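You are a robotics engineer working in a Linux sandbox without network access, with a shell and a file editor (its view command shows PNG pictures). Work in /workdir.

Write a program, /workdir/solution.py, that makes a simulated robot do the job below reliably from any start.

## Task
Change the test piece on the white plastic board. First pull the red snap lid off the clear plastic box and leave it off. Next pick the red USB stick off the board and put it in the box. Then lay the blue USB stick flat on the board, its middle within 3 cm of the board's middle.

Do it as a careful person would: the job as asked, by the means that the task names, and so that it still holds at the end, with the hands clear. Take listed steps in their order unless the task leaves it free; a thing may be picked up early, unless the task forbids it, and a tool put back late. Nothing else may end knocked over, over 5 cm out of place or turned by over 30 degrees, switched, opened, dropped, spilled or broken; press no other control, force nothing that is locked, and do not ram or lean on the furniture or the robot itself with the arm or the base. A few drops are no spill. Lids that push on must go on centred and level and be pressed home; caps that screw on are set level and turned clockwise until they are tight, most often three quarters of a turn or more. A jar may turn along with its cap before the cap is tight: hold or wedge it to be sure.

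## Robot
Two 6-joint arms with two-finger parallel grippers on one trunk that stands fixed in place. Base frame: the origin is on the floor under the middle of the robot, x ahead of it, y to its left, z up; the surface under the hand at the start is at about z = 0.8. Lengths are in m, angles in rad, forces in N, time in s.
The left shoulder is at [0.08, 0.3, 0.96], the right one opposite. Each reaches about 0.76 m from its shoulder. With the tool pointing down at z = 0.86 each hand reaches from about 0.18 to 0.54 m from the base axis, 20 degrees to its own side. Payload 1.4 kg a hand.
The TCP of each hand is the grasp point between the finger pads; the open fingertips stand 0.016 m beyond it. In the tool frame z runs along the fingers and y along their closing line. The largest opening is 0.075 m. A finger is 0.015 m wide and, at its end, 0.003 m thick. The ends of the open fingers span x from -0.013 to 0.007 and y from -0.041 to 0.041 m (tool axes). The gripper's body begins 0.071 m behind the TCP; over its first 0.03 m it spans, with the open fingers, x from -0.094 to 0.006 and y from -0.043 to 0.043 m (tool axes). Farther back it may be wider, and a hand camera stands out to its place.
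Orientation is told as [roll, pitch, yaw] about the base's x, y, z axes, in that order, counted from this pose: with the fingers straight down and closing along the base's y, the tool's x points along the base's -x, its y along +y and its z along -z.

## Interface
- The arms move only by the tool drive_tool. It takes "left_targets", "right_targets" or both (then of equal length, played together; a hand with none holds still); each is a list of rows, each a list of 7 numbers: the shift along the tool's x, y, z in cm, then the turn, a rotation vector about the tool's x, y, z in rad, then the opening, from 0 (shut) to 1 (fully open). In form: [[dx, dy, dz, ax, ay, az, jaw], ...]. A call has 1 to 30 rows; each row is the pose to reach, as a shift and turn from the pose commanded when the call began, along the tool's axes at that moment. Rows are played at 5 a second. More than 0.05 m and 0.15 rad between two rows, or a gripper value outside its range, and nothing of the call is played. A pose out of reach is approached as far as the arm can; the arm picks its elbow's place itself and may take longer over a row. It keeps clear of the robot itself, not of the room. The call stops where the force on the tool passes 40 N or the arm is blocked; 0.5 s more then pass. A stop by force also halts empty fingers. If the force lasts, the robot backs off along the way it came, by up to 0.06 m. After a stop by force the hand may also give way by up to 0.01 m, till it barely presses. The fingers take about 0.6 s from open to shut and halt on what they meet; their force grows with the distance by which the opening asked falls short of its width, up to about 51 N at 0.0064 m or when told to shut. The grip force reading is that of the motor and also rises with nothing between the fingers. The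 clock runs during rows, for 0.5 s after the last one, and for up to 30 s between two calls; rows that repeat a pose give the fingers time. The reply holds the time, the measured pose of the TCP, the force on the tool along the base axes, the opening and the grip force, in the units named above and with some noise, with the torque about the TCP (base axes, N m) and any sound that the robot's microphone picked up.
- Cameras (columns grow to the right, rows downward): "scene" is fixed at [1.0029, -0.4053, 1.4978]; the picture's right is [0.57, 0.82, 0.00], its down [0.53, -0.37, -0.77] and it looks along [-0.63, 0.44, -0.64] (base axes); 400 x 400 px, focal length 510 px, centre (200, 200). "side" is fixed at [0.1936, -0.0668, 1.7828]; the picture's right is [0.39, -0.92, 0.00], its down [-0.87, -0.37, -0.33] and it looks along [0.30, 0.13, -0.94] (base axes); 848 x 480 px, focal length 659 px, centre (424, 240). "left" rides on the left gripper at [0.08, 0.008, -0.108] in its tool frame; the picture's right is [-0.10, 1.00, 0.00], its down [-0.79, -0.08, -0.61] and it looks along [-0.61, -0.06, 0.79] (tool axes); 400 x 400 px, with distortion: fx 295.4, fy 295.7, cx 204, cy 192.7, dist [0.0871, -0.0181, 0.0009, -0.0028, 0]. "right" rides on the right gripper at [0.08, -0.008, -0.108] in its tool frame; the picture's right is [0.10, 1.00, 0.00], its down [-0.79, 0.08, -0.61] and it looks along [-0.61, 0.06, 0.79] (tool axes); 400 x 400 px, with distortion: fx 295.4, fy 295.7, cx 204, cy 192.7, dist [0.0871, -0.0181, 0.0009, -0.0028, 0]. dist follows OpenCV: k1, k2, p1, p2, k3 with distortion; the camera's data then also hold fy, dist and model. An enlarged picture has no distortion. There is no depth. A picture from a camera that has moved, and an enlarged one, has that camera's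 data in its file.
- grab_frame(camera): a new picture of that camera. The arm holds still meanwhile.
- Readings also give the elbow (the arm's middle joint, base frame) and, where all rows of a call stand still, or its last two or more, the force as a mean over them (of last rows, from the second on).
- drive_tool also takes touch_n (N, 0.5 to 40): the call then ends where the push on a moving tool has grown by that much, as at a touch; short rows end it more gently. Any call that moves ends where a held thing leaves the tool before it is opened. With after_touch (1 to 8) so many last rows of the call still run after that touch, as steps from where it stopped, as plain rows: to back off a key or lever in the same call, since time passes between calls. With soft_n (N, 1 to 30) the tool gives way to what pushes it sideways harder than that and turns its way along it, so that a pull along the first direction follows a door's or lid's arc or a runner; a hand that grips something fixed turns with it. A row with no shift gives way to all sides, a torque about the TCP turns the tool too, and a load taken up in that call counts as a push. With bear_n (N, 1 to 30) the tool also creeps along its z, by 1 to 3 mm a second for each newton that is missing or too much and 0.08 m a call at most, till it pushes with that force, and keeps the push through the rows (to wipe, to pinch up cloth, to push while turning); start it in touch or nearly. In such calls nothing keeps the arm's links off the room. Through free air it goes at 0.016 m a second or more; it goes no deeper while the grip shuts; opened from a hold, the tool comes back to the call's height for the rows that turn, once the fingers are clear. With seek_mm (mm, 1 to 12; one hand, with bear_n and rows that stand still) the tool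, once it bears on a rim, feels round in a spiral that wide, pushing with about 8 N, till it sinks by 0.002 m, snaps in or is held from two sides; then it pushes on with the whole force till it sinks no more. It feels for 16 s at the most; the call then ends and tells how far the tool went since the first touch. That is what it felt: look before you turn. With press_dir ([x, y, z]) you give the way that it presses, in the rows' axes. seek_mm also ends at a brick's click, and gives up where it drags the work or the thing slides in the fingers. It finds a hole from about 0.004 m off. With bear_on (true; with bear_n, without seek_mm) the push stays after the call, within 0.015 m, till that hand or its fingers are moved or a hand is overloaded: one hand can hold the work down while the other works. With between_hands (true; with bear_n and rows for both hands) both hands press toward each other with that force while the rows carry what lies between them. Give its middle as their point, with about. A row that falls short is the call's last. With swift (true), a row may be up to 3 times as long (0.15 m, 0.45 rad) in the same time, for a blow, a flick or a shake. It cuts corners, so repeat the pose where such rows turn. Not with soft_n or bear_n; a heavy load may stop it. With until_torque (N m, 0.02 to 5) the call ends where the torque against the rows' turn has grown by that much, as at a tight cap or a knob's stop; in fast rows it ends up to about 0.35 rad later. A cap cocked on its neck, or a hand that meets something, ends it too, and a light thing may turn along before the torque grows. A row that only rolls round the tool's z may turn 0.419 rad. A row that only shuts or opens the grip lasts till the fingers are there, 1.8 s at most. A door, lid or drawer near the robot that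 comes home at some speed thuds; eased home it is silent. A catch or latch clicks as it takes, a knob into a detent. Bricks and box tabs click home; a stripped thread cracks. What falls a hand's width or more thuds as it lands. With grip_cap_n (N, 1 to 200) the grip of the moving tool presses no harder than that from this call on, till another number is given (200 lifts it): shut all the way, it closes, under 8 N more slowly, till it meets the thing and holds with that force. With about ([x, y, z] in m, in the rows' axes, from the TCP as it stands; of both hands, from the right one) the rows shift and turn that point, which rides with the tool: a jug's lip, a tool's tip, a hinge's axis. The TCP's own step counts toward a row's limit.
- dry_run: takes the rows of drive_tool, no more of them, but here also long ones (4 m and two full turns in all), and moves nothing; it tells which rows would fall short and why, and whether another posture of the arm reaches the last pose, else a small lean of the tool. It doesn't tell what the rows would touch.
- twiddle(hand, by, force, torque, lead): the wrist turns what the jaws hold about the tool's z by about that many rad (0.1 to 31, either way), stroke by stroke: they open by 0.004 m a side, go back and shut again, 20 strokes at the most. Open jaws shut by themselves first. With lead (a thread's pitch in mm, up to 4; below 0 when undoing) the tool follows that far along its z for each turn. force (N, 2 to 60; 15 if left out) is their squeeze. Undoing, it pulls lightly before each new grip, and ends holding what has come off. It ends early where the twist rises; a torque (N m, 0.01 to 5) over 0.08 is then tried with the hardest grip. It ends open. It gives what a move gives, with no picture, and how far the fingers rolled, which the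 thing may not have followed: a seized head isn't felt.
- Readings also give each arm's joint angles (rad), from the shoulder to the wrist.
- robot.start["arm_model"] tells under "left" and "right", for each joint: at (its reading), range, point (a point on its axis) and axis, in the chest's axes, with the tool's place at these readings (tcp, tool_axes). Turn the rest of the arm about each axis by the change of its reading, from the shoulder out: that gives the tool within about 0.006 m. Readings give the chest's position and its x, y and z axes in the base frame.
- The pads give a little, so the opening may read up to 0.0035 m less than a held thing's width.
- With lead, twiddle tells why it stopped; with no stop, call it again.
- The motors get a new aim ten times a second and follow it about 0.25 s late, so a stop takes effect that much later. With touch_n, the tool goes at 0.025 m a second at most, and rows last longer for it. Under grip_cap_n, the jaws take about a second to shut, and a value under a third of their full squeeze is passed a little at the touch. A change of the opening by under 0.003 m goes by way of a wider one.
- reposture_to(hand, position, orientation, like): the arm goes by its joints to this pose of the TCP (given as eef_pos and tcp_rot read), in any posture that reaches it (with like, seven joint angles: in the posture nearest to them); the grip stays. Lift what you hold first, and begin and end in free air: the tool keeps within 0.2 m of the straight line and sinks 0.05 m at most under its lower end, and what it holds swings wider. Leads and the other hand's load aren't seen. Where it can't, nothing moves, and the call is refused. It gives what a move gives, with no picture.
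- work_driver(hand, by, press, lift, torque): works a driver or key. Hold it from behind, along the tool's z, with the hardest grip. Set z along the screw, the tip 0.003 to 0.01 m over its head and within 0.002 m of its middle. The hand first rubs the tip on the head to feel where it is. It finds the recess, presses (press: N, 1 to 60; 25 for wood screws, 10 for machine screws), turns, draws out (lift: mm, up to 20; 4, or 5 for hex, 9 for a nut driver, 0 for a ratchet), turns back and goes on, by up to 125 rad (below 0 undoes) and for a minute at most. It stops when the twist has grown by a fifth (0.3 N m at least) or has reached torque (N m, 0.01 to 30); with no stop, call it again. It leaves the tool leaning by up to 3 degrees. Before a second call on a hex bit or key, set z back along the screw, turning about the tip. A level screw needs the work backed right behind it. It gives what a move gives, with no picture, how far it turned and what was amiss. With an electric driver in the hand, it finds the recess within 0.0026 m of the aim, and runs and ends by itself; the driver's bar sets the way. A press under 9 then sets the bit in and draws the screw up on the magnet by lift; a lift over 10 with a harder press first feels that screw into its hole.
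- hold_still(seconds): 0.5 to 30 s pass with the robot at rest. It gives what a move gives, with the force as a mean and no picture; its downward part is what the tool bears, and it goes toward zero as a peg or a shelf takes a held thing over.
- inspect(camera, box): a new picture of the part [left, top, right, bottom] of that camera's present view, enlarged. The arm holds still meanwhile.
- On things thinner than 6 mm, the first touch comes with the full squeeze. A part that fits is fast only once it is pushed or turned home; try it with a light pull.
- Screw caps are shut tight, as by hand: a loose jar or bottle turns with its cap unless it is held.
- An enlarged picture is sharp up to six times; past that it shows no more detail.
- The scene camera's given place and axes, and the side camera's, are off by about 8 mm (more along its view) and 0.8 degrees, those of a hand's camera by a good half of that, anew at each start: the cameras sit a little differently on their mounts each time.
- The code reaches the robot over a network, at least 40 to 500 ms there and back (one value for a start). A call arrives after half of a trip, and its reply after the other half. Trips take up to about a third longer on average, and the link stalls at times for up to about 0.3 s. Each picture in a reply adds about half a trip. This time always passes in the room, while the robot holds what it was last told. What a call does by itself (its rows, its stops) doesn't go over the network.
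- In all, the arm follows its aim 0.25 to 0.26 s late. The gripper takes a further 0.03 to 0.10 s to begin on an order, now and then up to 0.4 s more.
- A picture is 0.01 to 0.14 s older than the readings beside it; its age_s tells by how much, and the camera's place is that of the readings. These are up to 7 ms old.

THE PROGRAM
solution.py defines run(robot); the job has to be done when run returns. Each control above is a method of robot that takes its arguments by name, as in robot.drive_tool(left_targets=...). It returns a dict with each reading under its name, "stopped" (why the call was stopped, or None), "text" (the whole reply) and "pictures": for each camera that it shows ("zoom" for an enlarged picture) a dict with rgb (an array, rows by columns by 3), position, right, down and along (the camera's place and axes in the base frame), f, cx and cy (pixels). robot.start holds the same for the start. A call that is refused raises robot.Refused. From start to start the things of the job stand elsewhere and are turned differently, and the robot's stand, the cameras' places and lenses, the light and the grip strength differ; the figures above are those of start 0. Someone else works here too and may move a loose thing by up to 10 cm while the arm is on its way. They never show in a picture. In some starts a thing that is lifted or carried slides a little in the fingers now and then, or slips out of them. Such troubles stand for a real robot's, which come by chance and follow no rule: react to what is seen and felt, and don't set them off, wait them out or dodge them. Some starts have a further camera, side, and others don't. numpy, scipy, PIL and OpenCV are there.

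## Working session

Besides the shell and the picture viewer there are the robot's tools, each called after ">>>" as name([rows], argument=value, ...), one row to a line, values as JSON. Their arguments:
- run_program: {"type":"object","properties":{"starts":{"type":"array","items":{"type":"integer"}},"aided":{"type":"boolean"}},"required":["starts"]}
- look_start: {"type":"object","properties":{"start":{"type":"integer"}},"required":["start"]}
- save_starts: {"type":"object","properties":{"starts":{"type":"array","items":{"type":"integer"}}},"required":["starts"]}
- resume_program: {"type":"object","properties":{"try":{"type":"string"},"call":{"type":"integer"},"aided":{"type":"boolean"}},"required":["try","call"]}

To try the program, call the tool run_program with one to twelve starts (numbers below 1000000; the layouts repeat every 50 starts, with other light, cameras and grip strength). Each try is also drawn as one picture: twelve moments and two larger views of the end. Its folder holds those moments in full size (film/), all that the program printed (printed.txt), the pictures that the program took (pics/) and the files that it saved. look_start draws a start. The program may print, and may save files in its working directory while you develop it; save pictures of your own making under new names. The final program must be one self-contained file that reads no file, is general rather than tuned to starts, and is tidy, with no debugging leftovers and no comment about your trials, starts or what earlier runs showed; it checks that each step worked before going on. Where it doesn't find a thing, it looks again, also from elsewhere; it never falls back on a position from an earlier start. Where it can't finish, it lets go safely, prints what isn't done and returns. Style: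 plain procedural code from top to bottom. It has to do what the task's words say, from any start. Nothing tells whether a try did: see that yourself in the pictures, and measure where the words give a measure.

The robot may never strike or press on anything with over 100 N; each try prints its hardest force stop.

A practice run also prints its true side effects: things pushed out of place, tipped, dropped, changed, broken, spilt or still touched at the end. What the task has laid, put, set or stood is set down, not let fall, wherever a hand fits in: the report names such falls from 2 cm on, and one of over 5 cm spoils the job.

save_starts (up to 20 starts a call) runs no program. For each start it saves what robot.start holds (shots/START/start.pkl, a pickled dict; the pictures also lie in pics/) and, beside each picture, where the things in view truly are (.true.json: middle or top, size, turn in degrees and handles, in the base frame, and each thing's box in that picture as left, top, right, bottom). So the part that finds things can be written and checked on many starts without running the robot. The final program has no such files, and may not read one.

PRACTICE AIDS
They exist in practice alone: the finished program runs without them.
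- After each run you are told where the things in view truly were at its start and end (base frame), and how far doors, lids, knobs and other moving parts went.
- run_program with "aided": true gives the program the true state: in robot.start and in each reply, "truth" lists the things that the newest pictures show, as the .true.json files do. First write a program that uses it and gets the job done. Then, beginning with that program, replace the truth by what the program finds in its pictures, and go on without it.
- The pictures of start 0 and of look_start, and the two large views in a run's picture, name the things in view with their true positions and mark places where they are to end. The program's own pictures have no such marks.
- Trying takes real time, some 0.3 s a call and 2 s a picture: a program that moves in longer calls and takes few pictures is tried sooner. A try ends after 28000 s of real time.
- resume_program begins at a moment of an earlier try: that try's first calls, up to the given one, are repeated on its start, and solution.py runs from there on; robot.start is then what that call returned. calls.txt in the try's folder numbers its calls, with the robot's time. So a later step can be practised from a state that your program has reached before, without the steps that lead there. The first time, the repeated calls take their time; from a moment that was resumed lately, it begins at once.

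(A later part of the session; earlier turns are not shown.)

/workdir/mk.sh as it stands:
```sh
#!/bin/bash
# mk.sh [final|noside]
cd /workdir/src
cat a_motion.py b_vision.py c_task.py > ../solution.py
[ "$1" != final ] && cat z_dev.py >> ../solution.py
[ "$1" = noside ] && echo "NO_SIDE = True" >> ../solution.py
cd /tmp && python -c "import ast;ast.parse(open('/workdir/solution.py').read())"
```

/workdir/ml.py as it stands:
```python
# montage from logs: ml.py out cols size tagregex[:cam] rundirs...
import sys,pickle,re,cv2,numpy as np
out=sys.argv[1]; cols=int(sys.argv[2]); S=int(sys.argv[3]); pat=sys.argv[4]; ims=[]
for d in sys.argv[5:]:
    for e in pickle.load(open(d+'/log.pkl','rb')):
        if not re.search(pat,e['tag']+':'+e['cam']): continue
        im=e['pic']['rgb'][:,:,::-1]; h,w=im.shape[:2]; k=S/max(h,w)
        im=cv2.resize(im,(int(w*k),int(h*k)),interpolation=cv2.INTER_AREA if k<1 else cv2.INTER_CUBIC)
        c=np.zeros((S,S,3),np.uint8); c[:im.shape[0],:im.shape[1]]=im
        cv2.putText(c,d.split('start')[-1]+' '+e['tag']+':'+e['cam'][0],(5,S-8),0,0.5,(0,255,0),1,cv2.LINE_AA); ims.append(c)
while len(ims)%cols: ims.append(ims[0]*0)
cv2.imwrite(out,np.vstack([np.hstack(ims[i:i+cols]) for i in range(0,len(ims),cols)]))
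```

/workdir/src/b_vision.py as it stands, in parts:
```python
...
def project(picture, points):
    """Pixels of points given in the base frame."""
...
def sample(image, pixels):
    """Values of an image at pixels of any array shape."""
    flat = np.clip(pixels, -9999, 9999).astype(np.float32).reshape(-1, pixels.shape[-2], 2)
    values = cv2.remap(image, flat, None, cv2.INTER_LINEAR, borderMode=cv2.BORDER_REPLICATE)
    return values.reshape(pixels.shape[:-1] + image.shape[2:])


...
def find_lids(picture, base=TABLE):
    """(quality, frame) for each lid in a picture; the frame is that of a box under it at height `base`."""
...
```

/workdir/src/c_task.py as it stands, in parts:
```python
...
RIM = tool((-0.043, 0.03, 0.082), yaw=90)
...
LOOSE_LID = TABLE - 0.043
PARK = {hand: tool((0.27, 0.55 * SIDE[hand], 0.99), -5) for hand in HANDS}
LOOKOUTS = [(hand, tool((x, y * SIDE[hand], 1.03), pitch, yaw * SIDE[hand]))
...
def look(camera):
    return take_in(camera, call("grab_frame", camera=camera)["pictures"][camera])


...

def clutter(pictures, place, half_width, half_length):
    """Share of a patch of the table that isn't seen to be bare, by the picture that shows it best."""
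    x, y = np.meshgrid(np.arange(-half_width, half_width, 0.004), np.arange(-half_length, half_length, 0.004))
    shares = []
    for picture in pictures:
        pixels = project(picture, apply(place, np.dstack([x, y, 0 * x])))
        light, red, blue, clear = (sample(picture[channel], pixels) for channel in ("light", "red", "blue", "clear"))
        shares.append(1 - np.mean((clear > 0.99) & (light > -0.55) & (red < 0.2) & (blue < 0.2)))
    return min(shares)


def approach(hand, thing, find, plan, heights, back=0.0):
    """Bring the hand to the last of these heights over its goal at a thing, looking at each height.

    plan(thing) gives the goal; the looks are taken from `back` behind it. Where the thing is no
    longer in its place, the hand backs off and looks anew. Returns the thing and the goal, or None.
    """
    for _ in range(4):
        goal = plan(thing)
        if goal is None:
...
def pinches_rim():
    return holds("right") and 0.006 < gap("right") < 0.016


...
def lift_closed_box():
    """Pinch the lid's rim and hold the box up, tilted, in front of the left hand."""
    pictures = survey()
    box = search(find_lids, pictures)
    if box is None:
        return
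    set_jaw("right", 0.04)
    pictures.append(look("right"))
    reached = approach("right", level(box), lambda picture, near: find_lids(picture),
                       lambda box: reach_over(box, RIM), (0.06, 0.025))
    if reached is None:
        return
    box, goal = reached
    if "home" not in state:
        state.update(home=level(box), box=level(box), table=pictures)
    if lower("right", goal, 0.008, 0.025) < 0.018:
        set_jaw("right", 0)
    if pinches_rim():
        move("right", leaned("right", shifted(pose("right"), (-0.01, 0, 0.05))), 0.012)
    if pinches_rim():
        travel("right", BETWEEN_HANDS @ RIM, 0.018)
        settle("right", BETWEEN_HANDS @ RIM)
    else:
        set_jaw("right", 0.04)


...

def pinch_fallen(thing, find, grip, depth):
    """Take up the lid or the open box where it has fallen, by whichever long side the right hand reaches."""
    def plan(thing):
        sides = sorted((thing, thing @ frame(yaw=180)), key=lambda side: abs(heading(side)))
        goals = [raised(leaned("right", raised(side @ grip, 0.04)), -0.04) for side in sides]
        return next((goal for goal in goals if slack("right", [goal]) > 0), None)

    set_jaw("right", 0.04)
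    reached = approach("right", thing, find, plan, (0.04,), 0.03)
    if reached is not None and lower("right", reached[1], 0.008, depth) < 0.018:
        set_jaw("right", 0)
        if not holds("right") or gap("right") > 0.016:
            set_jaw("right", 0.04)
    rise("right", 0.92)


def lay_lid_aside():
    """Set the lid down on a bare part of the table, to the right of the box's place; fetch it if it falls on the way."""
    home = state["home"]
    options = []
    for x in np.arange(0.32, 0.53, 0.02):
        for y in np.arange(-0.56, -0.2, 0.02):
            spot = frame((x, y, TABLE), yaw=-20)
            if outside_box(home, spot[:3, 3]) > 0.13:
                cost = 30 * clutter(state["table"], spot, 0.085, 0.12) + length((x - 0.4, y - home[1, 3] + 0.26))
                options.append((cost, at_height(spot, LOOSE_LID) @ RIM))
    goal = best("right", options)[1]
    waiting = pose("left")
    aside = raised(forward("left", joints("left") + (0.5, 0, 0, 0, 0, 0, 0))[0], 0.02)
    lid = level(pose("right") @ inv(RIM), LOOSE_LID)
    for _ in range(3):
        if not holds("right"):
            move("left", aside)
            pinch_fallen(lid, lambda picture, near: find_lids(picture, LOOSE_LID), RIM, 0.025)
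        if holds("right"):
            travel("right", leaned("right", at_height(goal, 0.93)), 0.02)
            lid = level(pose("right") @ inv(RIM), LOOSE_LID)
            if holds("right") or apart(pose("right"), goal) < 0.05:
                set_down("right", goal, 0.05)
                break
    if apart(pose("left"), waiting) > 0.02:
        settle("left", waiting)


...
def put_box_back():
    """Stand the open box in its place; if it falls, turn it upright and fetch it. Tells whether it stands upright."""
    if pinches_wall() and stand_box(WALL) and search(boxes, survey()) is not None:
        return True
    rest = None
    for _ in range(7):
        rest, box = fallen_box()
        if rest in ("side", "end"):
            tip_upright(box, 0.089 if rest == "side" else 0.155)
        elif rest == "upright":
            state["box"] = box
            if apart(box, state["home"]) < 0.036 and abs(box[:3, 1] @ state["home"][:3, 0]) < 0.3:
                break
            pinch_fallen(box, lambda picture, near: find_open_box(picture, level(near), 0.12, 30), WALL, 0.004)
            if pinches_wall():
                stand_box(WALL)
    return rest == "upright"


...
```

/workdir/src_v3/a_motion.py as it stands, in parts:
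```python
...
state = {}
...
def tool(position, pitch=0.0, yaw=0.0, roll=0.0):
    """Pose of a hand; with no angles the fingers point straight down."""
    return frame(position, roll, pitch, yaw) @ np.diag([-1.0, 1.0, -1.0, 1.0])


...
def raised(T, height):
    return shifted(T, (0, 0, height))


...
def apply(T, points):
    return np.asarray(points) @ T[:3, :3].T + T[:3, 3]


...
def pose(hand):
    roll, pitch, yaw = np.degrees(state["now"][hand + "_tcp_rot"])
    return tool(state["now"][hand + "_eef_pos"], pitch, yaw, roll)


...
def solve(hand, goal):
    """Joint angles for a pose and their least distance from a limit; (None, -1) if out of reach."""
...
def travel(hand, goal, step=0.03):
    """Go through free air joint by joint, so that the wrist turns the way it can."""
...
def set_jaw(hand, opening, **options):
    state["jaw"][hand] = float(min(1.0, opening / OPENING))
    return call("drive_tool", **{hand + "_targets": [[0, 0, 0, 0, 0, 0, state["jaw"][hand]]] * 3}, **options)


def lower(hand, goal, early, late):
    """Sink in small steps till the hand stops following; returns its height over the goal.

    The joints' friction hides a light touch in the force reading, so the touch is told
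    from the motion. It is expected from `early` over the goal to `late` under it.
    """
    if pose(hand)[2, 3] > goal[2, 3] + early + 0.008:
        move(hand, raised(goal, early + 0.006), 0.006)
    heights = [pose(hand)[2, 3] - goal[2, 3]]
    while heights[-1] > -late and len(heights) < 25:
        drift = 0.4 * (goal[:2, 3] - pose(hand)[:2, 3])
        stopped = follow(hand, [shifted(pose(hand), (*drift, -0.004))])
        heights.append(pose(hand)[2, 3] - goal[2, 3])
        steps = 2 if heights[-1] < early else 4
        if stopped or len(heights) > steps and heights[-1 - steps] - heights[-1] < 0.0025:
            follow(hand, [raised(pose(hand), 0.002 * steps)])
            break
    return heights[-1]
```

>>> run_program(starts=[167,153,156,158,162,176,185,188,190,196], aided=true)

```text
start 167: the program ran to its end; ended at 364 s after 229 calls; force stops 0; side effects: none; picture: runs/028_start167/film.png
truly, at the start (base frame, m): sample box middle [0.448, -0.12, 0.83], turned -90.0 degrees; usb stick middle [0.53, 0.251, 0.817], turned -25.0 degrees; usb stick middle [0.31, -0.163, 0.804], turned -90.0 degrees; white plastic board middle [0.454, 0.253, 0.806], turned -25.0 degrees; lid middle [0.448, -0.12, 0.859], turned -90.0 degrees; usb stick middle [0.638, -0.3, 0.804], turned -94.0 degrees; camera target plate middle [0.519, 0.071, 0.813], turned -26.0 degrees; usb stick middle [0.643, -0.405, 0.804], turned -87.0 degrees; usb stick middle [0.693, -0.305, 0.804], turned -85.0 degrees; usb stick middle [0.698, -0.4, 0.804], turned -96.0 degrees; dowel pin middle [0.714, -0.161, 0.829], turned -90.0 degrees; red test lead middle [0.745, 0.294, 0.803]; usb stick middle [0.748, -0.3, 0.804], turned -102.0 degrees; dowel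 pin middle [0.714, -0.109, 0.829], turned -90.0 degrees; pin stand middle [0.74, -0.135, 0.809], turned -90.0 degrees; dowel pin middle [0.766, -0.161, 0.829], turned -90.0 degrees
truly, at the end (base frame, m): sample box middle [0.455, -0.121, 0.83], turned -89.0 degrees; usb stick middle [0.455, -0.124, 0.808], turned -89.0 degrees; usb stick middle [0.461, 0.246, 0.817], turned 86.0 degrees; white plastic board middle [0.454, 0.253, 0.806], turned -25.0 degrees; lid middle [0.368, -0.466, 0.813], turned -108.0 degrees; usb stick middle [0.643, -0.405, 0.804], turned -87.0 degrees
66.6 ['open_box', 'pull_lid'] None heard: pop
Done.
time 363.6 calls 229 pics 32 {'left': array([-1.,  6.,  0.]), 'right': array([  4.,  -0., -10.])}

start 153: the program ran to its end; ended at 411 s after 278 calls; force stops 0; side effects: none; picture: runs/028_start153/film.png
truly, at the start (base frame, m): sample box middle [0.468, -0.17, 0.83], turned -90.0 degrees; usb stick middle [0.385, 0.232, 0.817], turned 101.0 degrees; usb stick middle [0.358, -0.241, 0.804], turned -90.0 degrees; white plastic board middle [0.428, 0.169, 0.806], turned 101.0 degrees; lid middle [0.468, -0.17, 0.859], turned -90.0 degrees; camera target plate middle [0.536, 0.329, 0.813], turned 100.0 degrees; usb stick middle [0.658, -0.35, 0.804], turned -94.0 degrees; usb stick middle [0.713, -0.355, 0.804], turned -85.0 degrees; dowel pin middle [0.714, -0.211, 0.829], turned -90.0 degrees; dowel pin middle [0.714, -0.159, 0.829], turned -90.0 degrees; red test lead middle [0.745, 0.244, 0.803]; usb stick middle [0.718, -0.45, 0.804], turned -96.0 degrees; pin stand middle [0.74, -0.185, 0.809], turned -90.0 degrees; usb stick middle [0.768, -0.35, 0.804], turned -102.0 degrees; dowel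 pin middle [0.766, -0.211, 0.829], turned -90.0 degrees; dowel pin middle [0.766, -0.159, 0.829], turned -90.0 degrees
truly, at the end (base frame, m): sample box middle [0.483, -0.169, 0.83], turned -86.0 degrees; usb stick middle [0.479, -0.164, 0.808], turned -84.0 degrees; usb stick middle [0.42, 0.164, 0.817], turned 92.0 degrees; white plastic board middle [0.428, 0.169, 0.806], turned 101.0 degrees; lid middle [0.367, -0.46, 0.813], turned -108.0 degrees; camera target plate middle [0.537, 0.329, 0.813], turned 100.0 degrees; usb stick middle [0.663, -0.455, 0.804], turned -87.0 degrees
68.9 ['open_box', 'pull_lid'] None heard: pop
Done.
time 410.4 calls 278 pics 39 {'left': array([-1., -0.,  1.]), 'right': array([-5.,  5.,  9.])}

start 156: the program ran to its end; ended at 419 s after 234 calls; force stops 0; side effects: none; picture: runs/028_start156/film.png
truly, at the start (base frame, m): sample box middle [0.422, -0.17, 0.83], turned -90.0 degrees; usb stick middle [0.405, 0.102, 0.817], turned -150.0 degrees; usb stick middle [0.354, -0.229, 0.804], turned -90.0 degrees; white plastic board middle [0.451, 0.163, 0.806], turned -150.0 degrees; lid middle [0.422, -0.17, 0.859], turned -90.0 degrees; camera target plate middle [0.265, 0.215, 0.813], turned -151.0 degrees; usb stick middle [0.612, -0.35, 0.804], turned -94.0 degrees; usb stick middle [0.617, -0.455, 0.804], turned -87.0 degrees; usb stick middle [0.667, -0.355, 0.804], turned -85.0 degrees; usb stick middle [0.672, -0.45, 0.804], turned -96.0 degrees; dowel pin middle [0.714, -0.211, 0.829], turned -90.0 degrees; usb stick middle [0.722, -0.35, 0.804], turned -102.0 degrees; dowel pin middle [0.714, -0.159, 0.829], turned -90.0 degrees; red test lead middle [0.745, 0.244, 0.803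]; pin stand middle [0.74, -0.185, 0.809], turned -90.0 degrees; dowel pin middle [0.766, -0.211, 0.829], turned -90.0 degrees
truly, at the end (base frame, m): sample box middle [0.436, -0.17, 0.83], turned -92.0 degrees; usb stick middle [0.437, -0.154, 0.808], turned -92.0 degrees; usb stick middle [0.451, 0.161, 0.817], turned 88.0 degrees; white plastic board middle [0.451, 0.163, 0.806], turned -150.0 degrees; lid middle [0.415, -0.466, 0.813], turned -105.0 degrees; camera target plate middle [0.265, 0.215, 0.813], turned -151.0 degrees; usb stick middle [0.617, -0.455, 0.804], turned -87.0 degrees; usb stick middle [0.612, -0.35, 0.804], turned -94.0 degrees
90.8 ['open_box', 'pull_lid'] None heard: pop
Done.
time 418.5 calls 234 pics 32 {'left': array([ 1., -4.,  3.]), 'right': array([-1., -5., -1.])}

start 158: the program ran to its end; ended at 376 s after 241 calls; force stops 0; side effects: none; picture: runs/028_start158/film.png
truly, at the start (base frame, m): sample box middle [0.55, -0.069, 0.83], turned -90.0 degrees; usb stick middle [0.492, 0.191, 0.817], turned -118.0 degrees; usb stick middle [0.32, -0.008, 0.804], turned -90.0 degrees; white plastic board middle [0.498, 0.267, 0.806], turned -118.0 degrees; camera target plate middle [0.313, 0.211, 0.813], turned -119.0 degrees; lid middle [0.55, -0.069, 0.859], turned -90.0 degrees; usb stick middle [0.74, -0.249, 0.804], turned -94.0 degrees; usb stick middle [0.745, -0.354, 0.804], turned -87.0 degrees; dowel pin middle [0.764, -0.161, 0.829], turned -90.0 degrees; red test lead middle [0.795, 0.294, 0.803]; usb stick middle [0.795, -0.254, 0.804], turned -85.0 degrees; usb stick middle [0.8, -0.349, 0.804], turned -96.0 degrees; dowel pin middle [0.764, -0.109, 0.829], turned -90.0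 degrees; pin stand middle [0.79, -0.135, 0.809], turned -90.0 degrees; dowel pin middle [0.816, -0.161, 0.829], turned -90.0 degrees
truly, at the end (base frame, m): sample box middle [0.527, -0.07, 0.83], turned -86.0 degrees; usb stick middle [0.538, -0.062, 0.808], turned 104.0 degrees; usb stick middle [0.496, 0.259, 0.817], turned 90.0 degrees; white plastic board middle [0.498, 0.267, 0.806], turned -118.0 degrees; lid middle [0.406, -0.45, 0.813], turned -109.0 degrees; camera target plate middle [0.313, 0.211, 0.813], turned -119.0 degrees
73.2 ['open_box', 'pull_lid'] None heard: pop
Done.
time 375.8 calls 241 pics 35 {'left': array([-2., -1.,  2.]), 'right': array([-5., 10.,  2.])}

start 162: the program ran to its end; ended at 1139 s after 479 calls; force stops 0; side effects: none; picture: runs/028_start162/film.png
truly, at the start (base frame, m): sample box middle [0.592, -0.17, 0.83], turned -90.0 degrees; usb stick middle [0.454, 0.199, 0.817], turned 91.0 degrees; usb stick middle [0.409, -0.256, 0.804], turned -90.0 degrees; white plastic board middle [0.486, 0.13, 0.806], turned 91.0 degrees; lid middle [0.592, -0.17, 0.859], turned -90.0 degrees; camera target plate middle [0.62, 0.269, 0.813], turned 91.0 degrees; dowel pin middle [0.764, -0.211, 0.829], turned -90.0 degrees; dowel pin middle [0.764, -0.159, 0.829], turned -90.0 degrees; usb stick middle [0.782, -0.35, 0.804], turned -94.0 degrees; red test lead middle [0.795, 0.244, 0.803]; pin stand middle [0.79, -0.185, 0.809], turned -90.0 degrees; usb stick middle [0.787, -0.455, 0.804], turned -87.0 degrees; dowel pin middle [0.816, -0.211, 0.829], turned -90.0 degrees; dowel pin middle [0.816, -0.159, 0.829], turned -90.0 degrees
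truly, at the end (base frame, m): sample box middle [0.571, -0.17, 0.83], turned -93.0 degrees; usb stick middle [0.575, -0.162, 0.808], turned -104.0 degrees; usb stick middle [0.409, -0.256, 0.804], turned -90.0 degrees; white plastic board middle [0.486, 0.13, 0.806], turned 92.0 degrees; lid middle [0.396, -0.23, 0.813], turned -111.0 degrees
182.2 ['open_box', 'pull_lid'] None heard: pop
Not done: lay the blue stick on the board
time 1139.0 calls 479 pics 123 {'left': array([ 1., -2., -1.]), 'right': array([ 1., -2.,  2.])}

start 176: the program ran to its end; ended at 500 s after 302 calls; force stops 0; side effects: none; picture: runs/028_start176/film.png
truly, at the start (base frame, m): sample box middle [0.55, -0.282, 0.83], turned -90.0 degrees; usb stick middle [0.398, 0.099, 0.817], turned 148.0 degrees; usb stick middle [0.383, -0.243, 0.804], turned -90.0 degrees; white plastic board middle [0.473, 0.088, 0.806], turned 148.0 degrees; camera target plate middle [0.43, 0.277, 0.813], turned 147.0 degrees; red test lead middle [0.795, 0.194, 0.803]; lid middle [0.55, -0.282, 0.859], turned -90.0 degrees
truly, at the end (base frame, m): sample box middle [0.545, -0.288, 0.83], turned -93.0 degrees; usb stick middle [0.545, -0.284, 0.808], turned -102.0 degrees; usb stick middle [0.472, 0.08, 0.817], turned 85.0 degrees; white plastic board middle [0.473, 0.088, 0.806], turned 148.0 degrees; lid middle [0.431, -0.443, 0.813], turned -106.0 degrees; camera target plate middle [0.43, 0.277, 0.813], turned 147.0 degrees
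125.5 ['open_box', 'pull_lid'] None heard: pop
Done.
time 499.3 calls 302 pics 47 {'left': array([ 4.,  2., -4.]), 'right': array([-1., -2., -2.])}

start 185: the program ran to its end; ended at 435 s after 287 calls; force stops 0; side effects: none; picture: runs/028_start185/film.png
truly, at the start (base frame, m): sample box middle [0.55, -0.078, 0.83], turned -90.0 degrees; usb stick middle [0.452, 0.248, 0.817], turned -167.0 degrees; usb stick middle [0.466, -0.049, 0.804], turned -90.0 degrees; white plastic board middle [0.513, 0.293, 0.806], turned -167.0 degrees; camera target plate middle [0.35, 0.397, 0.813], turned -168.0 degrees; lid middle [0.55, -0.078, 0.859], turned -90.0 degrees; usb stick middle [0.74, -0.258, 0.804], turned -94.0 degrees; red test lead middle [0.795, 0.294, 0.803]; usb stick middle [0.795, -0.263, 0.804], turned -85.0 degrees; dowel pin middle [0.764, -0.109, 0.829], turned -90.0 degrees; pin stand middle [0.79, -0.135, 0.809], turned -90.0 degrees
truly, at the end (base frame, m): sample box middle [0.557, -0.079, 0.83], turned -90.0 degrees; usb stick middle [0.552, -0.065, 0.808], turned -91.0 degrees; usb stick middle [0.51, 0.284, 0.817], turned 123.0 degrees; white plastic board middle [0.513, 0.293, 0.806], turned -167.0 degrees; lid middle [0.388, -0.442, 0.813], turned -107.0 degrees; camera target plate middle [0.35, 0.397, 0.813], turned -168.0 degrees
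81.7 ['open_box', 'pull_lid'] None heard: pop
Done.
time 434.9 calls 287 pics 42 {'left': array([ 0., -1.,  4.]), 'right': array([-1.,  1.,  6.])}

start 188: the program ran to its end; ended at 378 s after 264 calls; force stops 0; side effects: none; picture: runs/028_start188/film.png
truly, at the start (base frame, m): sample box middle [0.545, -0.17, 0.83], turned -90.0 degrees; usb stick middle [0.339, 0.202, 0.817], turned 147.0 degrees; usb stick middle [0.283, -0.087, 0.804], turned -90.0 degrees; white plastic board middle [0.414, 0.189, 0.806], turned 147.0 degrees; camera target plate middle [0.377, 0.379, 0.813], turned 146.0 degrees; lid middle [0.545, -0.17, 0.859], turned -90.0 degrees; dowel pin middle [0.714, -0.211, 0.829], turned -90.0 degrees; usb stick middle [0.735, -0.35, 0.804], turned -94.0 degrees; dowel pin middle [0.714, -0.159, 0.829], turned -90.0 degrees; red test lead middle [0.745, 0.244, 0.803]; pin stand middle [0.74, -0.185, 0.809], turned -90.0 degrees; dowel pin middle [0.766, -0.211, 0.829], turned -90.0 degrees; usb stick middle [0.74, -0.455, 0.804], turned -87.0 degrees; dowel pin middle [0.766, -0.159, 0.829], turned -90.0 degrees; usb stick middle [0.79, -0.355, 0.804], turned -85.0 degrees; usb stick middle [0.795, -0.45, 0.804], turned -96.0 degrees
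truly, at the end (base frame, m): sample box middle [0.522, -0.175, 0.83], turned -91.0 degrees; usb stick middle [0.519, -0.165, 0.808], turned -92.0 degrees; usb stick middle [0.415, 0.192, 0.817], turned -90.0 degrees; white plastic board middle [0.414, 0.189, 0.806], turned 147.0 degrees; camera target plate middle [0.377, 0.379, 0.813], turned 146.0 degrees; lid middle [0.35, -0.285, 0.813], turned -110.0 degrees
61.2 ['open_box', 'pull_lid'] None heard: pop
Done.
time 377.8 calls 264 pics 34 {'left': array([ 2.,  3., -1.]), 'right': array([2., 1., 1.])}

start 190: the program ran to its end; ended at 593 s after 294 calls; force stops 0; side effects: none; picture: runs/028_start190/film.png
truly, at the start (base frame, m): sample box middle [0.45, -0.184, 0.83], turned -90.0 degrees; usb stick middle [0.307, 0.157, 0.817], turned 166.0 degrees; usb stick middle [0.336, -0.103, 0.804], turned -90.0 degrees; white plastic board middle [0.382, 0.17, 0.806], turned 166.0 degrees; lid middle [0.45, -0.184, 0.859], turned -90.0 degrees; camera target plate middle [0.282, 0.336, 0.813], turned 166.0 degrees; usb stick middle [0.64, -0.364, 0.804], turned -94.0 degrees; dowel pin middle [0.664, -0.261, 0.829], turned -90.0 degrees; dowel pin middle [0.664, -0.209, 0.829], turned -90.0 degrees; pin stand middle [0.69, -0.235, 0.809], turned -90.0 degrees; usb stick middle [0.695, -0.369, 0.804], turned -85.0 degrees; red test lead middle [0.695, 0.194, 0.803]; dowel pin middle [0.716, -0.261, 0.829], turned -90.0 degrees; dowel pin middle [0.716, -0.209, 0.829], turned -90.0 degrees; crimp pin middle [0.704, -0.006, 0.803], turned -59.0 degrees
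truly, at the end (base frame, m): sample box middle [0.446, -0.189, 0.83], turned -92.0 degrees; usb stick middle [0.444, -0.177, 0.808], turned -92.0 degrees; usb stick middle [0.381, 0.176, 0.817], turned -91.0 degrees; white plastic board middle [0.382, 0.17, 0.806], turned 167.0 degrees; lid middle [0.345, -0.493, 0.813], turned -111.0 degrees; camera target plate middle [0.283, 0.336, 0.813], turned 166.0 degrees; usb stick middle [0.645, -0.469, 0.804], turned -87.0 degrees
121.7 ['open_box', 'pull_lid'] None heard: pop
Done.
time 593.3 calls 294 pics 55 {'left': array([-2., -5.,  1.]), 'right': array([0., 1., 5.])}

start 196: the program ran to its end; ended at 376 s after 257 calls; force stops 0; side effects: none; picture: runs/028_start196/film.png
truly, at the start (base frame, m): sample box middle [0.55, -0.161, 0.83], turned -90.0 degrees; usb stick middle [0.43, 0.201, 0.817], turned 146.0 degrees; usb stick middle [0.467, -0.139, 0.804], turned -90.0 degrees; white plastic board middle [0.505, 0.186, 0.806], turned 146.0 degrees; camera target plate middle [0.471, 0.376, 0.813], turned 145.0 degrees; lid middle [0.55, -0.161, 0.859], turned -90.0 degrees; usb stick middle [0.74, -0.341, 0.804], turned -94.0 degrees; dowel pin middle [0.764, -0.261, 0.829], turned -90.0 degrees; dowel pin middle [0.764, -0.209, 0.829], turned -90.0 degrees; usb stick middle [0.745, -0.446, 0.804], turned -87.0 degrees; pin stand middle [0.79, -0.235, 0.809], turned -90.0 degrees; usb stick middle [0.795, -0.346, 0.804], turned -85.0 degrees; red test lead middle [0.795, 0.194, 0.803]; dowel pin middle [0.816, -0.261, 0.829], turned -90.0 degrees; dowel pin middle [0.816, -0.209, 0.829], turned -90.0 degrees; usb stick middle [0.8, -0.441, 0.804], turned -96.0 degrees
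truly, at the end (base frame, m): sample box middle [0.571, -0.166, 0.83], turned -93.0 degrees; usb stick middle [0.576, -0.155, 0.808], turned -104.0 degrees; usb stick middle [0.499, 0.175, 0.817], turned 89.0 degrees; white plastic board middle [0.505, 0.186, 0.806], turned 146.0 degrees; camera target plate middle [0.471, 0.376, 0.813], turned 145.0 degrees; lid middle [0.388, -0.292, 0.813], turned -111.0 degrees
63.7 ['open_box', 'pull_lid'] None heard: pop
Done.
time 375.6 calls 257 pics 35 {'left': array([ 3.,  0., -6.]), 'right': array([ 5.,  2., -3.])}
```

```bash
cd /workdir && sed 's/  */ /g' runs/028_start162/trace.txt | awk '$1<=215' | grep -v "search\|underside" | sed -E 's/ (sam|usb|lid)\[.*//' | cut -c1-150 | head -60; python ml.py v/a.png 5 320 '^([0-9]|1[0-4])_' runs/028_start162
```

```text
 0.0 >find_workplace
 12.2 pic 0 scene call 6
 12.2 find_board pic <0.457 0.198 0.813 h-179 t0> = [[1.586 <0.491 0.124 0.813 h1 t0>]]
 12.2 find_workplace = True
 12.2 >take_lid_off
 12.2 >lift_closed_box
 12.2 pic 1 scene call 7
 12.2 find_lids pic = [[0.783 <0.592 -0.174 0.800 h-1 t0>]]
 17.6 gap right 0.04 call 8 <0.269 -0.550 0.990 h2 t6> ['lift_closed_box', 'set_jaw']
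 17.6 pic 2 right call 9 <0.269 -0.550 0.990 h2 t6>
 17.6 >approach right <0.592 -0.174 0.800 h-1 t0> [0.060 0.025]
 23.5 pic 3 right call 11 <0.543 -0.206 0.993 h-77 t16>
 23.5 find_lids pic = [[0.964 <0.593 -0.165 0.794 h0 t2>]]
 29.0 pic 4 right call 15 <0.551 -0.133 0.934 h-93 t13>
 29.0 find_lids pic = [[1.000 <0.594 -0.166 0.796 h0 t1>] [0.294 <0.555 -0.132 0.799 h-89 t1>]]
 31.9 pic 5 right call 17 <0.550 -0.134 0.902 h-100 t12>
 31.9 find_lids pic = [[1.000 <0.594 -0.167 0.798 h0 t1>] [0.325 <0.630 -0.131 0.795 h-90 t3>]]
 35.6 approach = [<0.594 -0.167 0.798 h0 t1> <0.551 -0.136 0.880 h-98 t11>]
 39.6 lower right <0.551 -0.136 0.880 h-98 t11> 0.008 0.025 = -0.000
 41.2 gap right 0.0 call 25 <0.552 -0.136 0.885 h-101 t11> ['lift_closed_box', 'set_jaw']
 43.6 gap right 0.04 call 26 <0.551 -0.137 0.885 h-102 t10> ['lift_closed_box', 'set_jaw']
 43.6 >withdraw_left
 45.0 >lift_closed_box
 52.8 pic 6 scene call 30
 52.8 find_lids pic = [[0.933 <0.603 -0.174 0.800 h-0 t0>]]
 54.7 pic 7 right call 32 <0.270 -0.551 0.991 h7 t5>
 54.7 >approach right <0.603 -0.174 0.800 h-0 t0> [0.060 0.025]
 60.5 pic 8 right call 34 <0.554 -0.201 0.992 h-84 t16>
 60.5 find_lids pic = [[0.963 <0.603 -0.166 0.795 h0 t2>]]
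 63.7 pic 9 right call 36 <0.562 -0.136 0.939 h-89 t16>
 63.7 find_lids pic = [[1.000 <0.605 -0.166 0.796 h-0 t1>] [0.308 <0.565 -0.134 0.801 h-89 t0>]]
 66.4 pic 10 right call 38 <0.562 -0.134 0.901 h-101 t15>
 66.4 find_lids pic = [[1.000 <0.604 -0.166 0.797 h-0 t1>] [0.333 <0.565 -0.135 0.801 h-89 t2>]]
 70.0 approach = [<0.604 -0.166 0.797 h-0 t1> <0.562 -0.135 0.879 h-96 t14>]
 76.0 lower right <0.562 -0.135 0.879 h-96 t14> 0.008 0.025 = 0.006
 77.7 gap right 0.0 call 48 <0.563 -0.135 0.886 h-96 t14> ['lift_closed_box', 'set_jaw']
 80.3 gap right 0.04 call 49 <0.563 -0.135 0.886 h-96 t14> ['lift_closed_box', 'set_jaw']
 80.3 >withdraw_left
 81.7 >lift_closed_box
 89.5 pic 11 scene call 53
 89.5 find_lids pic = [[0.917 <0.608 -0.176 0.800 h-3 t0>]]
 91.5 pic 12 right call 55 <0.269 -0.552 0.988 h7 t5>
 91.5 >approach right <0.608 -0.176 0.800 h-3 t0> [0.060 0.025]
 97.4 pic 13 right call 57 <0.559 -0.202 0.991 h-85 t16>
 97.4 find_lids pic = [[0.982 <0.607 -0.166 0.795 h-2 t2>]]
 100.6 pic 14 right call 59 <0.568 -0.134 0.938 h-89 t18>
 100.6 find_lids pic = [[1.000 <0.610 -0.166 0.796 h-2 t1>] [0.362 <0.569 -0.134 0.803 h89 t0>]]
 104.2 pic 15 right call 62 <0.568 -0.134 0.901 h-99 t15>
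 104.2 find_lids pic = [[1.000 <0.609 -0.168 0.797 h-3 t1>] [0.298 <0.575 -0.130 0.795 h88 t0>]]
 105.9 approach = [<0.609 -0.168 0.797 h-3 t1> <0.568 -0.135 0.879 h-101 t14>]
 110.0 lower right <0.568 -0.135 0.879 h-101 t14> 0.008 0.025 = 0.000
 111.5 gap right 0.0 call 68 <0.571 -0.134 0.889 h-101 t14> ['lift_closed_box', 'set_jaw']
 113.1 gap right 0.04 call 69 <0.570 -0.134 0.888 h-103 t14> ['lift_closed_box', 'set_jaw']
 113.1 >withdraw_left
 114.5 >lift_closed_box
 122.3 pic 16 scene call 73
 122.3 find_lids pic = [[0.933 <0.608 -0.174 0.800 h-3 t0>]]
 124.3 pic 17 right call 75 <0.271 -0.551 0.988 h8 t6>
 124.3 >approach right <0.608 -0.174 0.800 h-3 t0> [0.060 0.025]
 130.0 pic 18 right call 77 <0.558 -0.201 0.985 h-84 t15>
```

View /workdir/v/a.png

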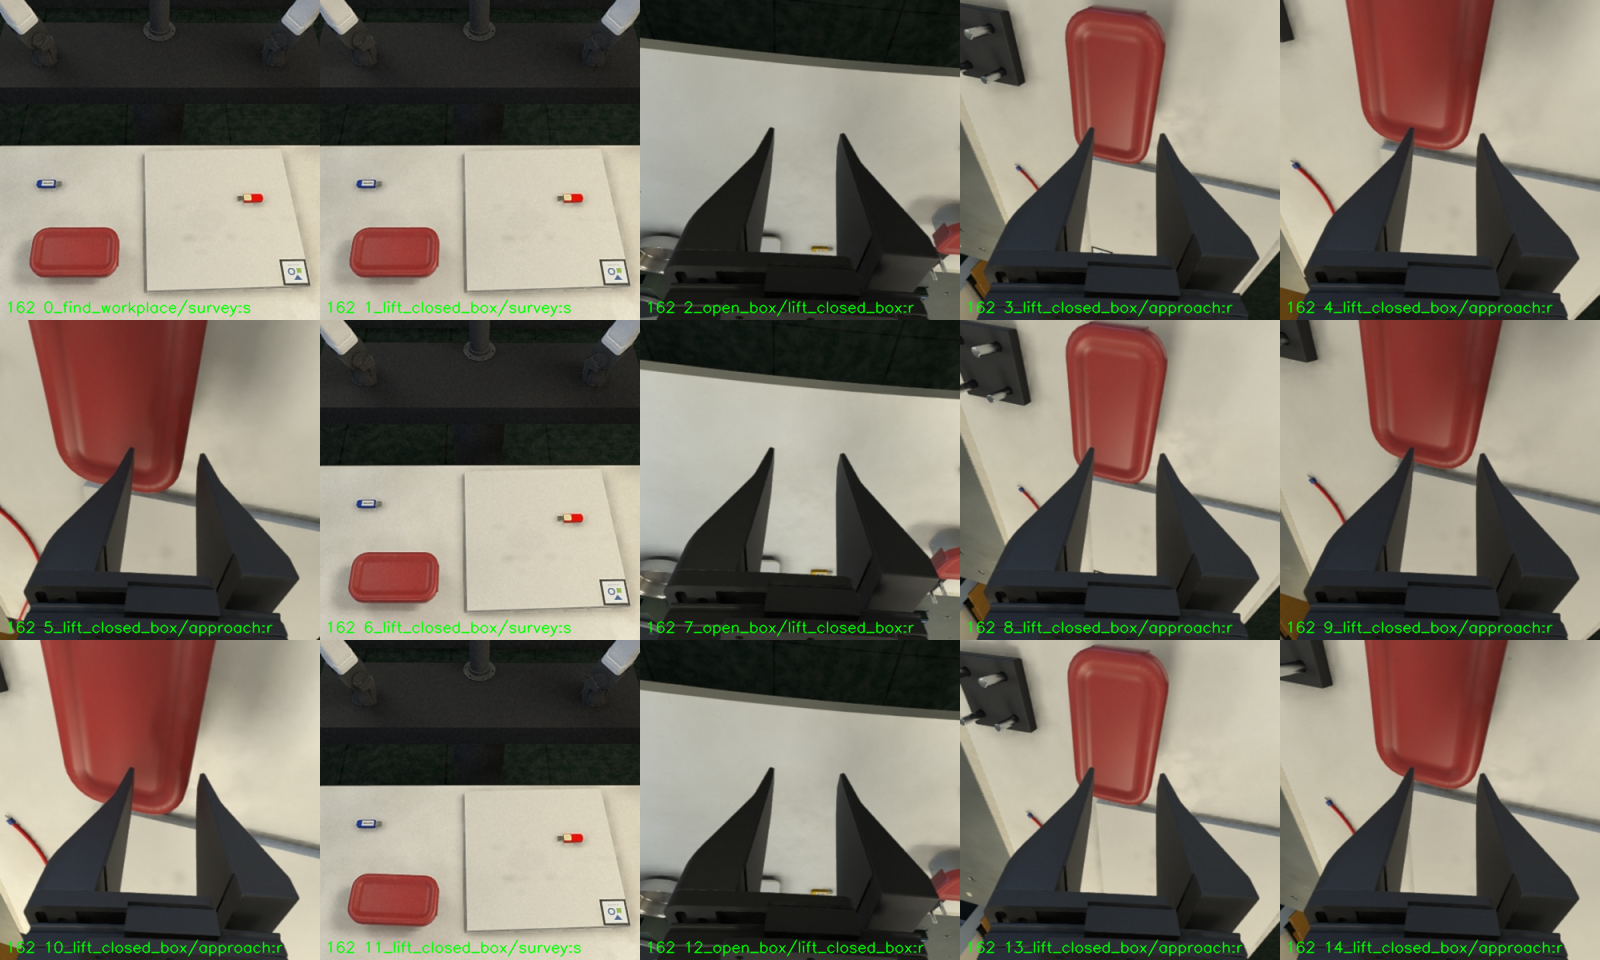

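```bash
cd /workdir && for d in runs/019* runs/02[0678]*; do echo "$(basename $d | cut -c1-3,10-) $(awk '/>lift_closed_box/{f=1} />grip_underside/{f=0} f && (/ lower right/ || /gap right.*lift_closed_box.*set_jaw/ && $4!="0.04" && $4<0.03)' $d/trace.txt | sed -E 's/ +/ /g; s/^ ?[0-9.]+ lower right <([0-9.]+) [-0-9.]+ ([0-9.]+) h[-0-9]+ (t[0-9]+)> 0.008 0.025 = (.*)/| x\1 z\2 \3 low \4/; s/^ ?[0-9.]+ gap right ([0-9.]+) call [0-9]+ <[0-9.]+ [-0-9.]+ ([0-9.]+) .*/gap \1 z\2/' | tr '\n' ' ')"; done | sort -k3 | tail -42
```

```text
028153 | x0.423 z0.881 t5 low -0.000 gap 0.0109 z0.882 
026131 | x0.427 z0.882 t2 low -0.001 gap 0.0106 z0.881 
026128 | x0.431 z0.879 t3 low 0.001 gap 0.0107 z0.881 
027149 | x0.442 z0.877 t2 low 0.000 gap 0.0107 z0.878 
019107 | x0.449 z0.880 t3 low 0.000 gap 0.0109 z0.881 
020107 | x0.449 z0.880 t3 low 0.001 gap 0.0109 z0.882 
019101 | x0.450 z0.880 t1 low -0.000 gap 0.0108 z0.880 
027145 | x0.453 z0.879 t4 low -0.001 gap 0.0109 z0.878 
027141 | x0.457 z0.875 t3 low 0.002 gap 0.0109 z0.877 
020118 | x0.457 z0.879 t2 low -0.000 gap 0.0108 z0.879 
026136 | x0.458 z0.875 t1 low 0.003 gap 0.0108 z0.878 
026129 | x0.458 z0.876 t2 low 0.001 gap 0.0109 z0.877 
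026132 | x0.458 z0.880 t4 low -0.000 gap 0.011 z0.881 
027148 | x0.458 z0.881 t2 low 0.000 gap 0.0106 z0.882 
019115 | x0.459 z0.877 t1 low 0.001 gap 0.0108 z0.879 
019111 | x0.459 z0.880 t1 low 0.000 gap 0.0106 z0.882 
026133 | x0.460 z0.880 t2 low -0.001 gap 0.0108 z0.880 
020105 | x0.462 z0.882 t6 low 0.002 gap 0.0109 z0.885 
019105 | x0.462 z0.883 t5 low 0.001 gap 0.0109 z0.885 
026127 | x0.466 z0.878 t3 low -0.000 gap 0.0106 z0.879 
020116 | x0.479 z0.879 t3 low 0.002 gap 0.0108 z0.880 
020121 | x0.499 z0.879 t1 low 0.002 gap 0.0107 z0.880 
020125 | x0.500 z0.881 t7 low -0.000 gap 0.0109 z0.882 
027143 | x0.501 z0.877 t7 low -0.002 gap 0.0112 z0.877 
027142 | x0.501 z0.880 t2 low 0.002 gap 0.0108 z0.882 
028188 | x0.507 z0.878 t2 low 0.001 gap 0.0108 z0.880 
020119 | x0.507 z0.878 t2 low 0.001 gap 0.0109 z0.880 
028176 | x0.507 z0.879 t2 low 0.002 gap 0.0107 z0.881 
026126 | x0.507 z0.879 t3 low 0.002 gap 0.0109 z0.881 
019114 | x0.508 z0.877 t6 low -0.001 gap 0.011 z0.877 
027138 | x0.508 z0.878 t3 low -0.000 gap 0.0109 z0.879 
027139 | x0.509 z0.877 t13 low -0.002 gap 0.0118 z0.878 
020120 | x0.509 z0.879 t9 low -0.001 gap 0.0112 z0.881 
028196 | x0.510 z0.879 t5 low 0.002 gap 0.0109 z0.882 
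027146 | x0.510 z0.882 t3 low -0.001 gap 0.0111 z0.881 
028185 | x0.510 z0.884 t13 low -0.004 gap 0.0114 z0.883 
028158 | x0.511 z0.877 t15 low -0.002 gap 0.012 z0.878 
026135 | x0.511 z0.883 t16 low -0.003 gap 0.0118 z0.883 
026130 | x0.515 z0.877 t1 low -0.001 gap 0.0109 z0.878 
027147 | x0.515 z0.880 t3 low 0.001 gap 0.0105 z0.881 
019100 | x0.518 z0.877 t4 low 0.011 gap 0.0 z0.897 | x0.517 z0.877 t4 low -0.001 gap 0.0112 z0.878 
028162 | x0.551 z0.880 t11 low -0.000 gap 0.0 z0.885 | x0.562 z0.879 t14 low 0.006 gap 0.0 z0.886 | x0.568 z0.879 t14 low 0.000 gap 0.0 z0.889 | x0.569 z0.880 t14 low -0.003 gap 0.0115 z0.880 
```

```bash
cd /workdir && sed 's/  */ /g' runs/028_start162/trace.txt | awk '$1>=124 && $1<=200' | grep -v "search\|find_lids" | sed -E 's/ (usb|lid)\[.*//' | cut -c1-150 | head -30; sed 's/  */ /g' runs/028_start162/trace.txt | awk '$1<=124' | grep " pic [0-9]* right" | grep -o "pic [0-9]* right.*sam[^ ]*" | cut -c1-120; ls runs/028_start162/pics | head -5; sed -n 17,27p runs/028_start162/calls.txt
```

```text
 124.3 pic 17 right call 75 <0.271 -0.551 0.988 h8 t6> sam[0.607,-0.171,0.83]-92t0
 124.3 >approach right <0.608 -0.174 0.800 h-3 t0> [0.060 0.025]
 130.0 pic 18 right call 77 <0.558 -0.201 0.985 h-84 t15> sam[0.607,-0.171,0.83]-92t0
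 135.2 pic 19 right call 81 <0.569 -0.132 0.943 h-91 t17> sam[0.607,-0.171,0.83]-92t0
 139.8 pic 20 right call 85 <0.569 -0.133 0.908 h-95 t16> sam[0.607,-0.171,0.83]-92t0
 142.4 approach = [<0.609 -0.169 0.798 h-2 t1> <0.569 -0.136 0.880 h-99 t14>]
 147.5 lower right <0.569 -0.136 0.880 h-99 t14> 0.008 0.025 = -0.003
 149.1 gap right 0.0115 call 93 <0.571 -0.136 0.880 h-101 t13> ['lift_closed_box', 'set_jaw']
 159.1 >grip_underside
 165.5 pic 21 left call 101 <0.425 0.119 1.029 h-90 t74> sam[0.413,-0.027,0.941]-91t52
 165.5 underside [ 18.7 129.2 -21.7 1.8 -10. 0.9] q=0.56
 170.1 pic 22 left call 103 <0.410 0.064 1.006 h-92 t77> sam[0.414,-0.027,0.941]-91t52
 170.1 underside [ 0.5 72.1 8. -1.4 -2.6 -1.4] q=0.91
 172.8 pic 23 left call 105 <0.405 0.050 0.985 h-89 t75> sam[0.414,-0.027,0.941]-91t52
 172.8 underside [-2.3 47.6 4.3 0.3 -0.3 0.8] q=0.97
 174.5 pic 24 left call 107 <0.408 0.050 0.978 h-90 t75> sam[0.414,-0.027,0.941]-91t52
 174.5 underside [ 0.8 42. 0.9 0.6 0.6 0.6] q=0.94
 178.1 pic 25 left call 109 <0.407 0.022 0.946 h-91 t77> sam[0.414,-0.027,0.941]-91t51
 178.1 underside [-0.6 -0.3 0.4 -0.4 0.4 -0.1] q=0.86
 180.3 gap left 0.0725 call 110 <0.407 0.022 0.945 h-91 t77> ['grip_underside', 'set_jaw']
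 180.3 >pull_lid
 182.2 !! 112 ['take_lid_off', 'open_box', 'pull_lid'] None heard: pop
 183.4 pull_lid = True
 183.4 >lay_lid_aside
 186.9 >set_down right <0.370 -0.177 0.839 h0 t0> 0.050
pic 2 right call 9 <0.269 -0.550 0.990 h2 t6> sam[0.592,-0.17,0.83]-90t0
pic 3 right call 11 <0.543 -0.206 0.993 h-77 t16> sam[0.592,-0.17,0.83]-90t0
pic 4 right call 15 <0.551 -0.133 0.934 h-93 t13> sam[0.592,-0.17,0.83]-90t0
pic 5 right call 17 <0.550 -0.134 0.902 h-100 t12> sam[0.592,-0.17,0.83]-90t0
pic 7 right call 32 <0.270 -0.551 0.991 h7 t5> sam[0.602,-0.17,0.83]-90t0
pic 8 right call 34 <0.554 -0.201 0.992 h-84 t16> sam[0.602,-0.17,0.83]-90t0
pic 9 right call 36 <0.562 -0.136 0.939 h-89 t16> sam[0.602,-0.17,0.83]-90t0
pic 10 right call 38 <0.562 -0.134 0.901 h-101 t15> sam[0.602,-0.17,0.83]-90t0
pic 12 right call 55 <0.269 -0.552 0.988 h7 t5> sam[0.607,-0.171,0.83]-92t0
pic 13 right call 57 <0.559 -0.202 0.991 h-85 t16> sam[0.607,-0.171,0.83]-92t0
pic 14 right call 59 <0.568 -0.134 0.938 h-89 t18> sam[0.607,-0.171,0.83]-92t0
pic 15 right call 62 <0.568 -0.134 0.901 h-99 t15> sam[0.607,-0.171,0.83]-92t0
000_left.json
000_left.png
000_right.json
000_right.png
000_scene.json
17 32.2 s grab_frame
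18 33.6 s drive_tool
19 34.6 s drive_tool
20 35.6 s drive_tool
21 36.7 s drive_tool
22 37.7 s drive_tool
23 38.7 s drive_tool
24 39.6 s drive_tool
25 41.2 s drive_tool
26 43.6 s drive_tool
27 45.0 s drive_tool
```

```bash
cd /workdir && python - <<'EOF'
s=open('src/c_task.py').read()
a=s.index('def clutter'); b=s.index('def approach')
new='''def clutter(pictures, place, half_width, half_length):
    """How much speaks against a patch of the table: what no picture shows, what none shows bare, and any colour."""
    x, y = np.meshgrid(np.arange(-half_width, half_width, 0.004), np.arange(-half_length, half_length, 0.004))
    seen, bare, colour = False, False, 0.0
    for picture in pictures:
        pixels = project(picture, apply(place, np.dstack([x, y, 0 * x])))
        light, red, blue, clear = (sample(picture[channel], pixels) for channel in ("light", "red", "blue", "clear"))
        coloured = (clear > 0.99) & (light > -2.0) & (np.maximum(red, blue) > 0.22)
        seen = seen | (clear > 0.99)
        bare = bare | (clear > 0.99) & (light > -0.55) & ~coloured
        colour = max(colour, coloured.mean())
    return np.mean(np.where(bare, 0, np.where(seen, 1, 0.1))) + 3 * colour


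'''
s=s[:a]+new+s[b:]
s=s.replace('''    set_jaw("right", 0.04)
    pictures.append(look("right"))
''','''    set_jaw("right", 0.04)
    if "home" not in state:
        travel("right", OVER_FREE_TABLE)
        pictures.append(look("right"))
''')
s=s.replace('''PARK = {hand''','''# From here the right hand's camera sees the part of the table where the lid is to go.
OVER_FREE_TABLE = tool((0.30, -0.40, 1.05), -8)
PARK = {hand''')
s=s.replace('''    if lower("right", goal, 0.008, 0.025) < 0.018:
        set_jaw("right", 0)
    if pinches_rim():''','''    if lower("right", goal, 0.008, 0.025, 0.006) < 0.018:
        set_jaw("right", 0)
    if pinches_rim():''')
s=s.replace('''def pinch_fallen(thing, find, grip, depth):''','''def pinch_fallen(thing, find, grip, depth, press):''')
s=s.replace('''lower("right", reached[1], 0.008, depth) < 0.018''','''lower("right", reached[1], 0.008, depth, press) < 0.018''')
s=s.replace('''find_lids(picture, LOOSE_LID), RIM, 0.025)''','''find_lids(picture, LOOSE_LID), RIM, 0.025, 0.006)''')
s=s.replace('''WALL, 0.004)''','''WALL, 0.004, 0.0)''')
open('src/c_task.py','w').write(s)
s=open('src/a_motion.py').read()
s=s.replace('''def lower(hand, goal, early, late):''','''def lower(hand, goal, early, late, press=0.0):''')
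s=s.replace('''    from the motion. It is expected from `early` over the goal to `late` under it.
''','''    from the motion. It is expected from `early` over the goal to `late` under it. The hand
    then eases off, less so by `press` (m).
''')
s=s.replace('''raised(pose(hand), 0.002 * steps)]''','''raised(pose(hand), 0.002 * steps - press)]''')
open('src/a_motion.py','w').write(s)
EOF
cat > t.py <<'EOF'
from dv import *
s=pickle.load(open('shots/0/start.pkl','rb'))
state.update(robot=types.SimpleNamespace(start=s),now=s)
for p in [((0.30,-0.40,1.05),-8),((0.30,-0.40,1.08),-8),((0.32,-0.40,1.06),-5),((0.30,-0.40,1.10),-12)]:
    print(p,solve('right',tool(*p)))
EOF
python t.py
```

```text
((0.3, -0.4, 1.05), -8) (array([-0.3666,  0.0257,  0.    ,  1.5043,  1.4809,  1.5208, -0.3634]), 0.05497732624831708)
((0.3, -0.4, 1.08), -8) (None, -1.0)
((0.32, -0.4, 1.06), -5) (None, -1.0)
((0.3, -0.4, 1.1), -12) (None, -1.0)
```

```bash
cd /workdir && cat > t.py <<'EOF'
from dv import *
s=pickle.load(open('shots/0/start.pkl','rb'))
state.update(robot=types.SimpleNamespace(start=s),now=s)
for p in [((0.26,-0.40,1.05),-12),((0.26,-0.40,1.04),-12),((0.27,-0.40,1.03),-8),((0.27,-0.40,1.04),-10),((0.28,-0.40,1.04),-10)]:
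    print(p,solve('right',tool(*p)))
EOF
python t.py; sed -i 's/OVER_FREE_TABLE = tool((0.30, -0.40, 1.05), -8)/OVER_FREE_TABLE = tool((0.27, -0.40, 1.04), -10)/' src/c_task.py; ./mk.sh noside; cat >> solution.py <<'EOF'
SLIPS = {(500, -105): [("lay_lid_aside/travel", "right", 0)], (489, -170): [("pull_lid", "right", 0)], (450, -230): [("grip_underside", "right", 2)], (416, -220): [("lift_closed_box/settle", "right", 0)], (550, -117): [("lift_closed_box/travel", "right", 0)]}
lay_blue_on_board = lambda: True
EOF
```

```text
((0.26, -0.4, 1.05), -12) (array([-0.4474, -0.1674,  0.    ,  1.6804,  1.4392,  1.4806, -0.4388]), 0.09669176934314194)
((0.26, -0.4, 1.04), -12) (array([-0.4474, -0.1778,  0.    ,  1.7301,  1.3999,  1.4806, -0.4388]), 0.13595765147988437)
((0.27, -0.4, 1.03), -8) (array([-0.4093, -0.097 ,  0.    ,  1.704 ,  1.406 ,  1.5153, -0.4058]), 0.12989069768691763)
((0.27, -0.4, 1.04), -10) (array([-0.4192, -0.1163,  0.    ,  1.6784,  1.4198,  1.5   , -0.4136]), 0.11611504434685505)
((0.28, -0.4, 1.04), -10) (array([-0.4032, -0.0826,  0.    ,  1.6484,  1.415 ,  1.5025, -0.3978]), 0.12087882233386238)
```

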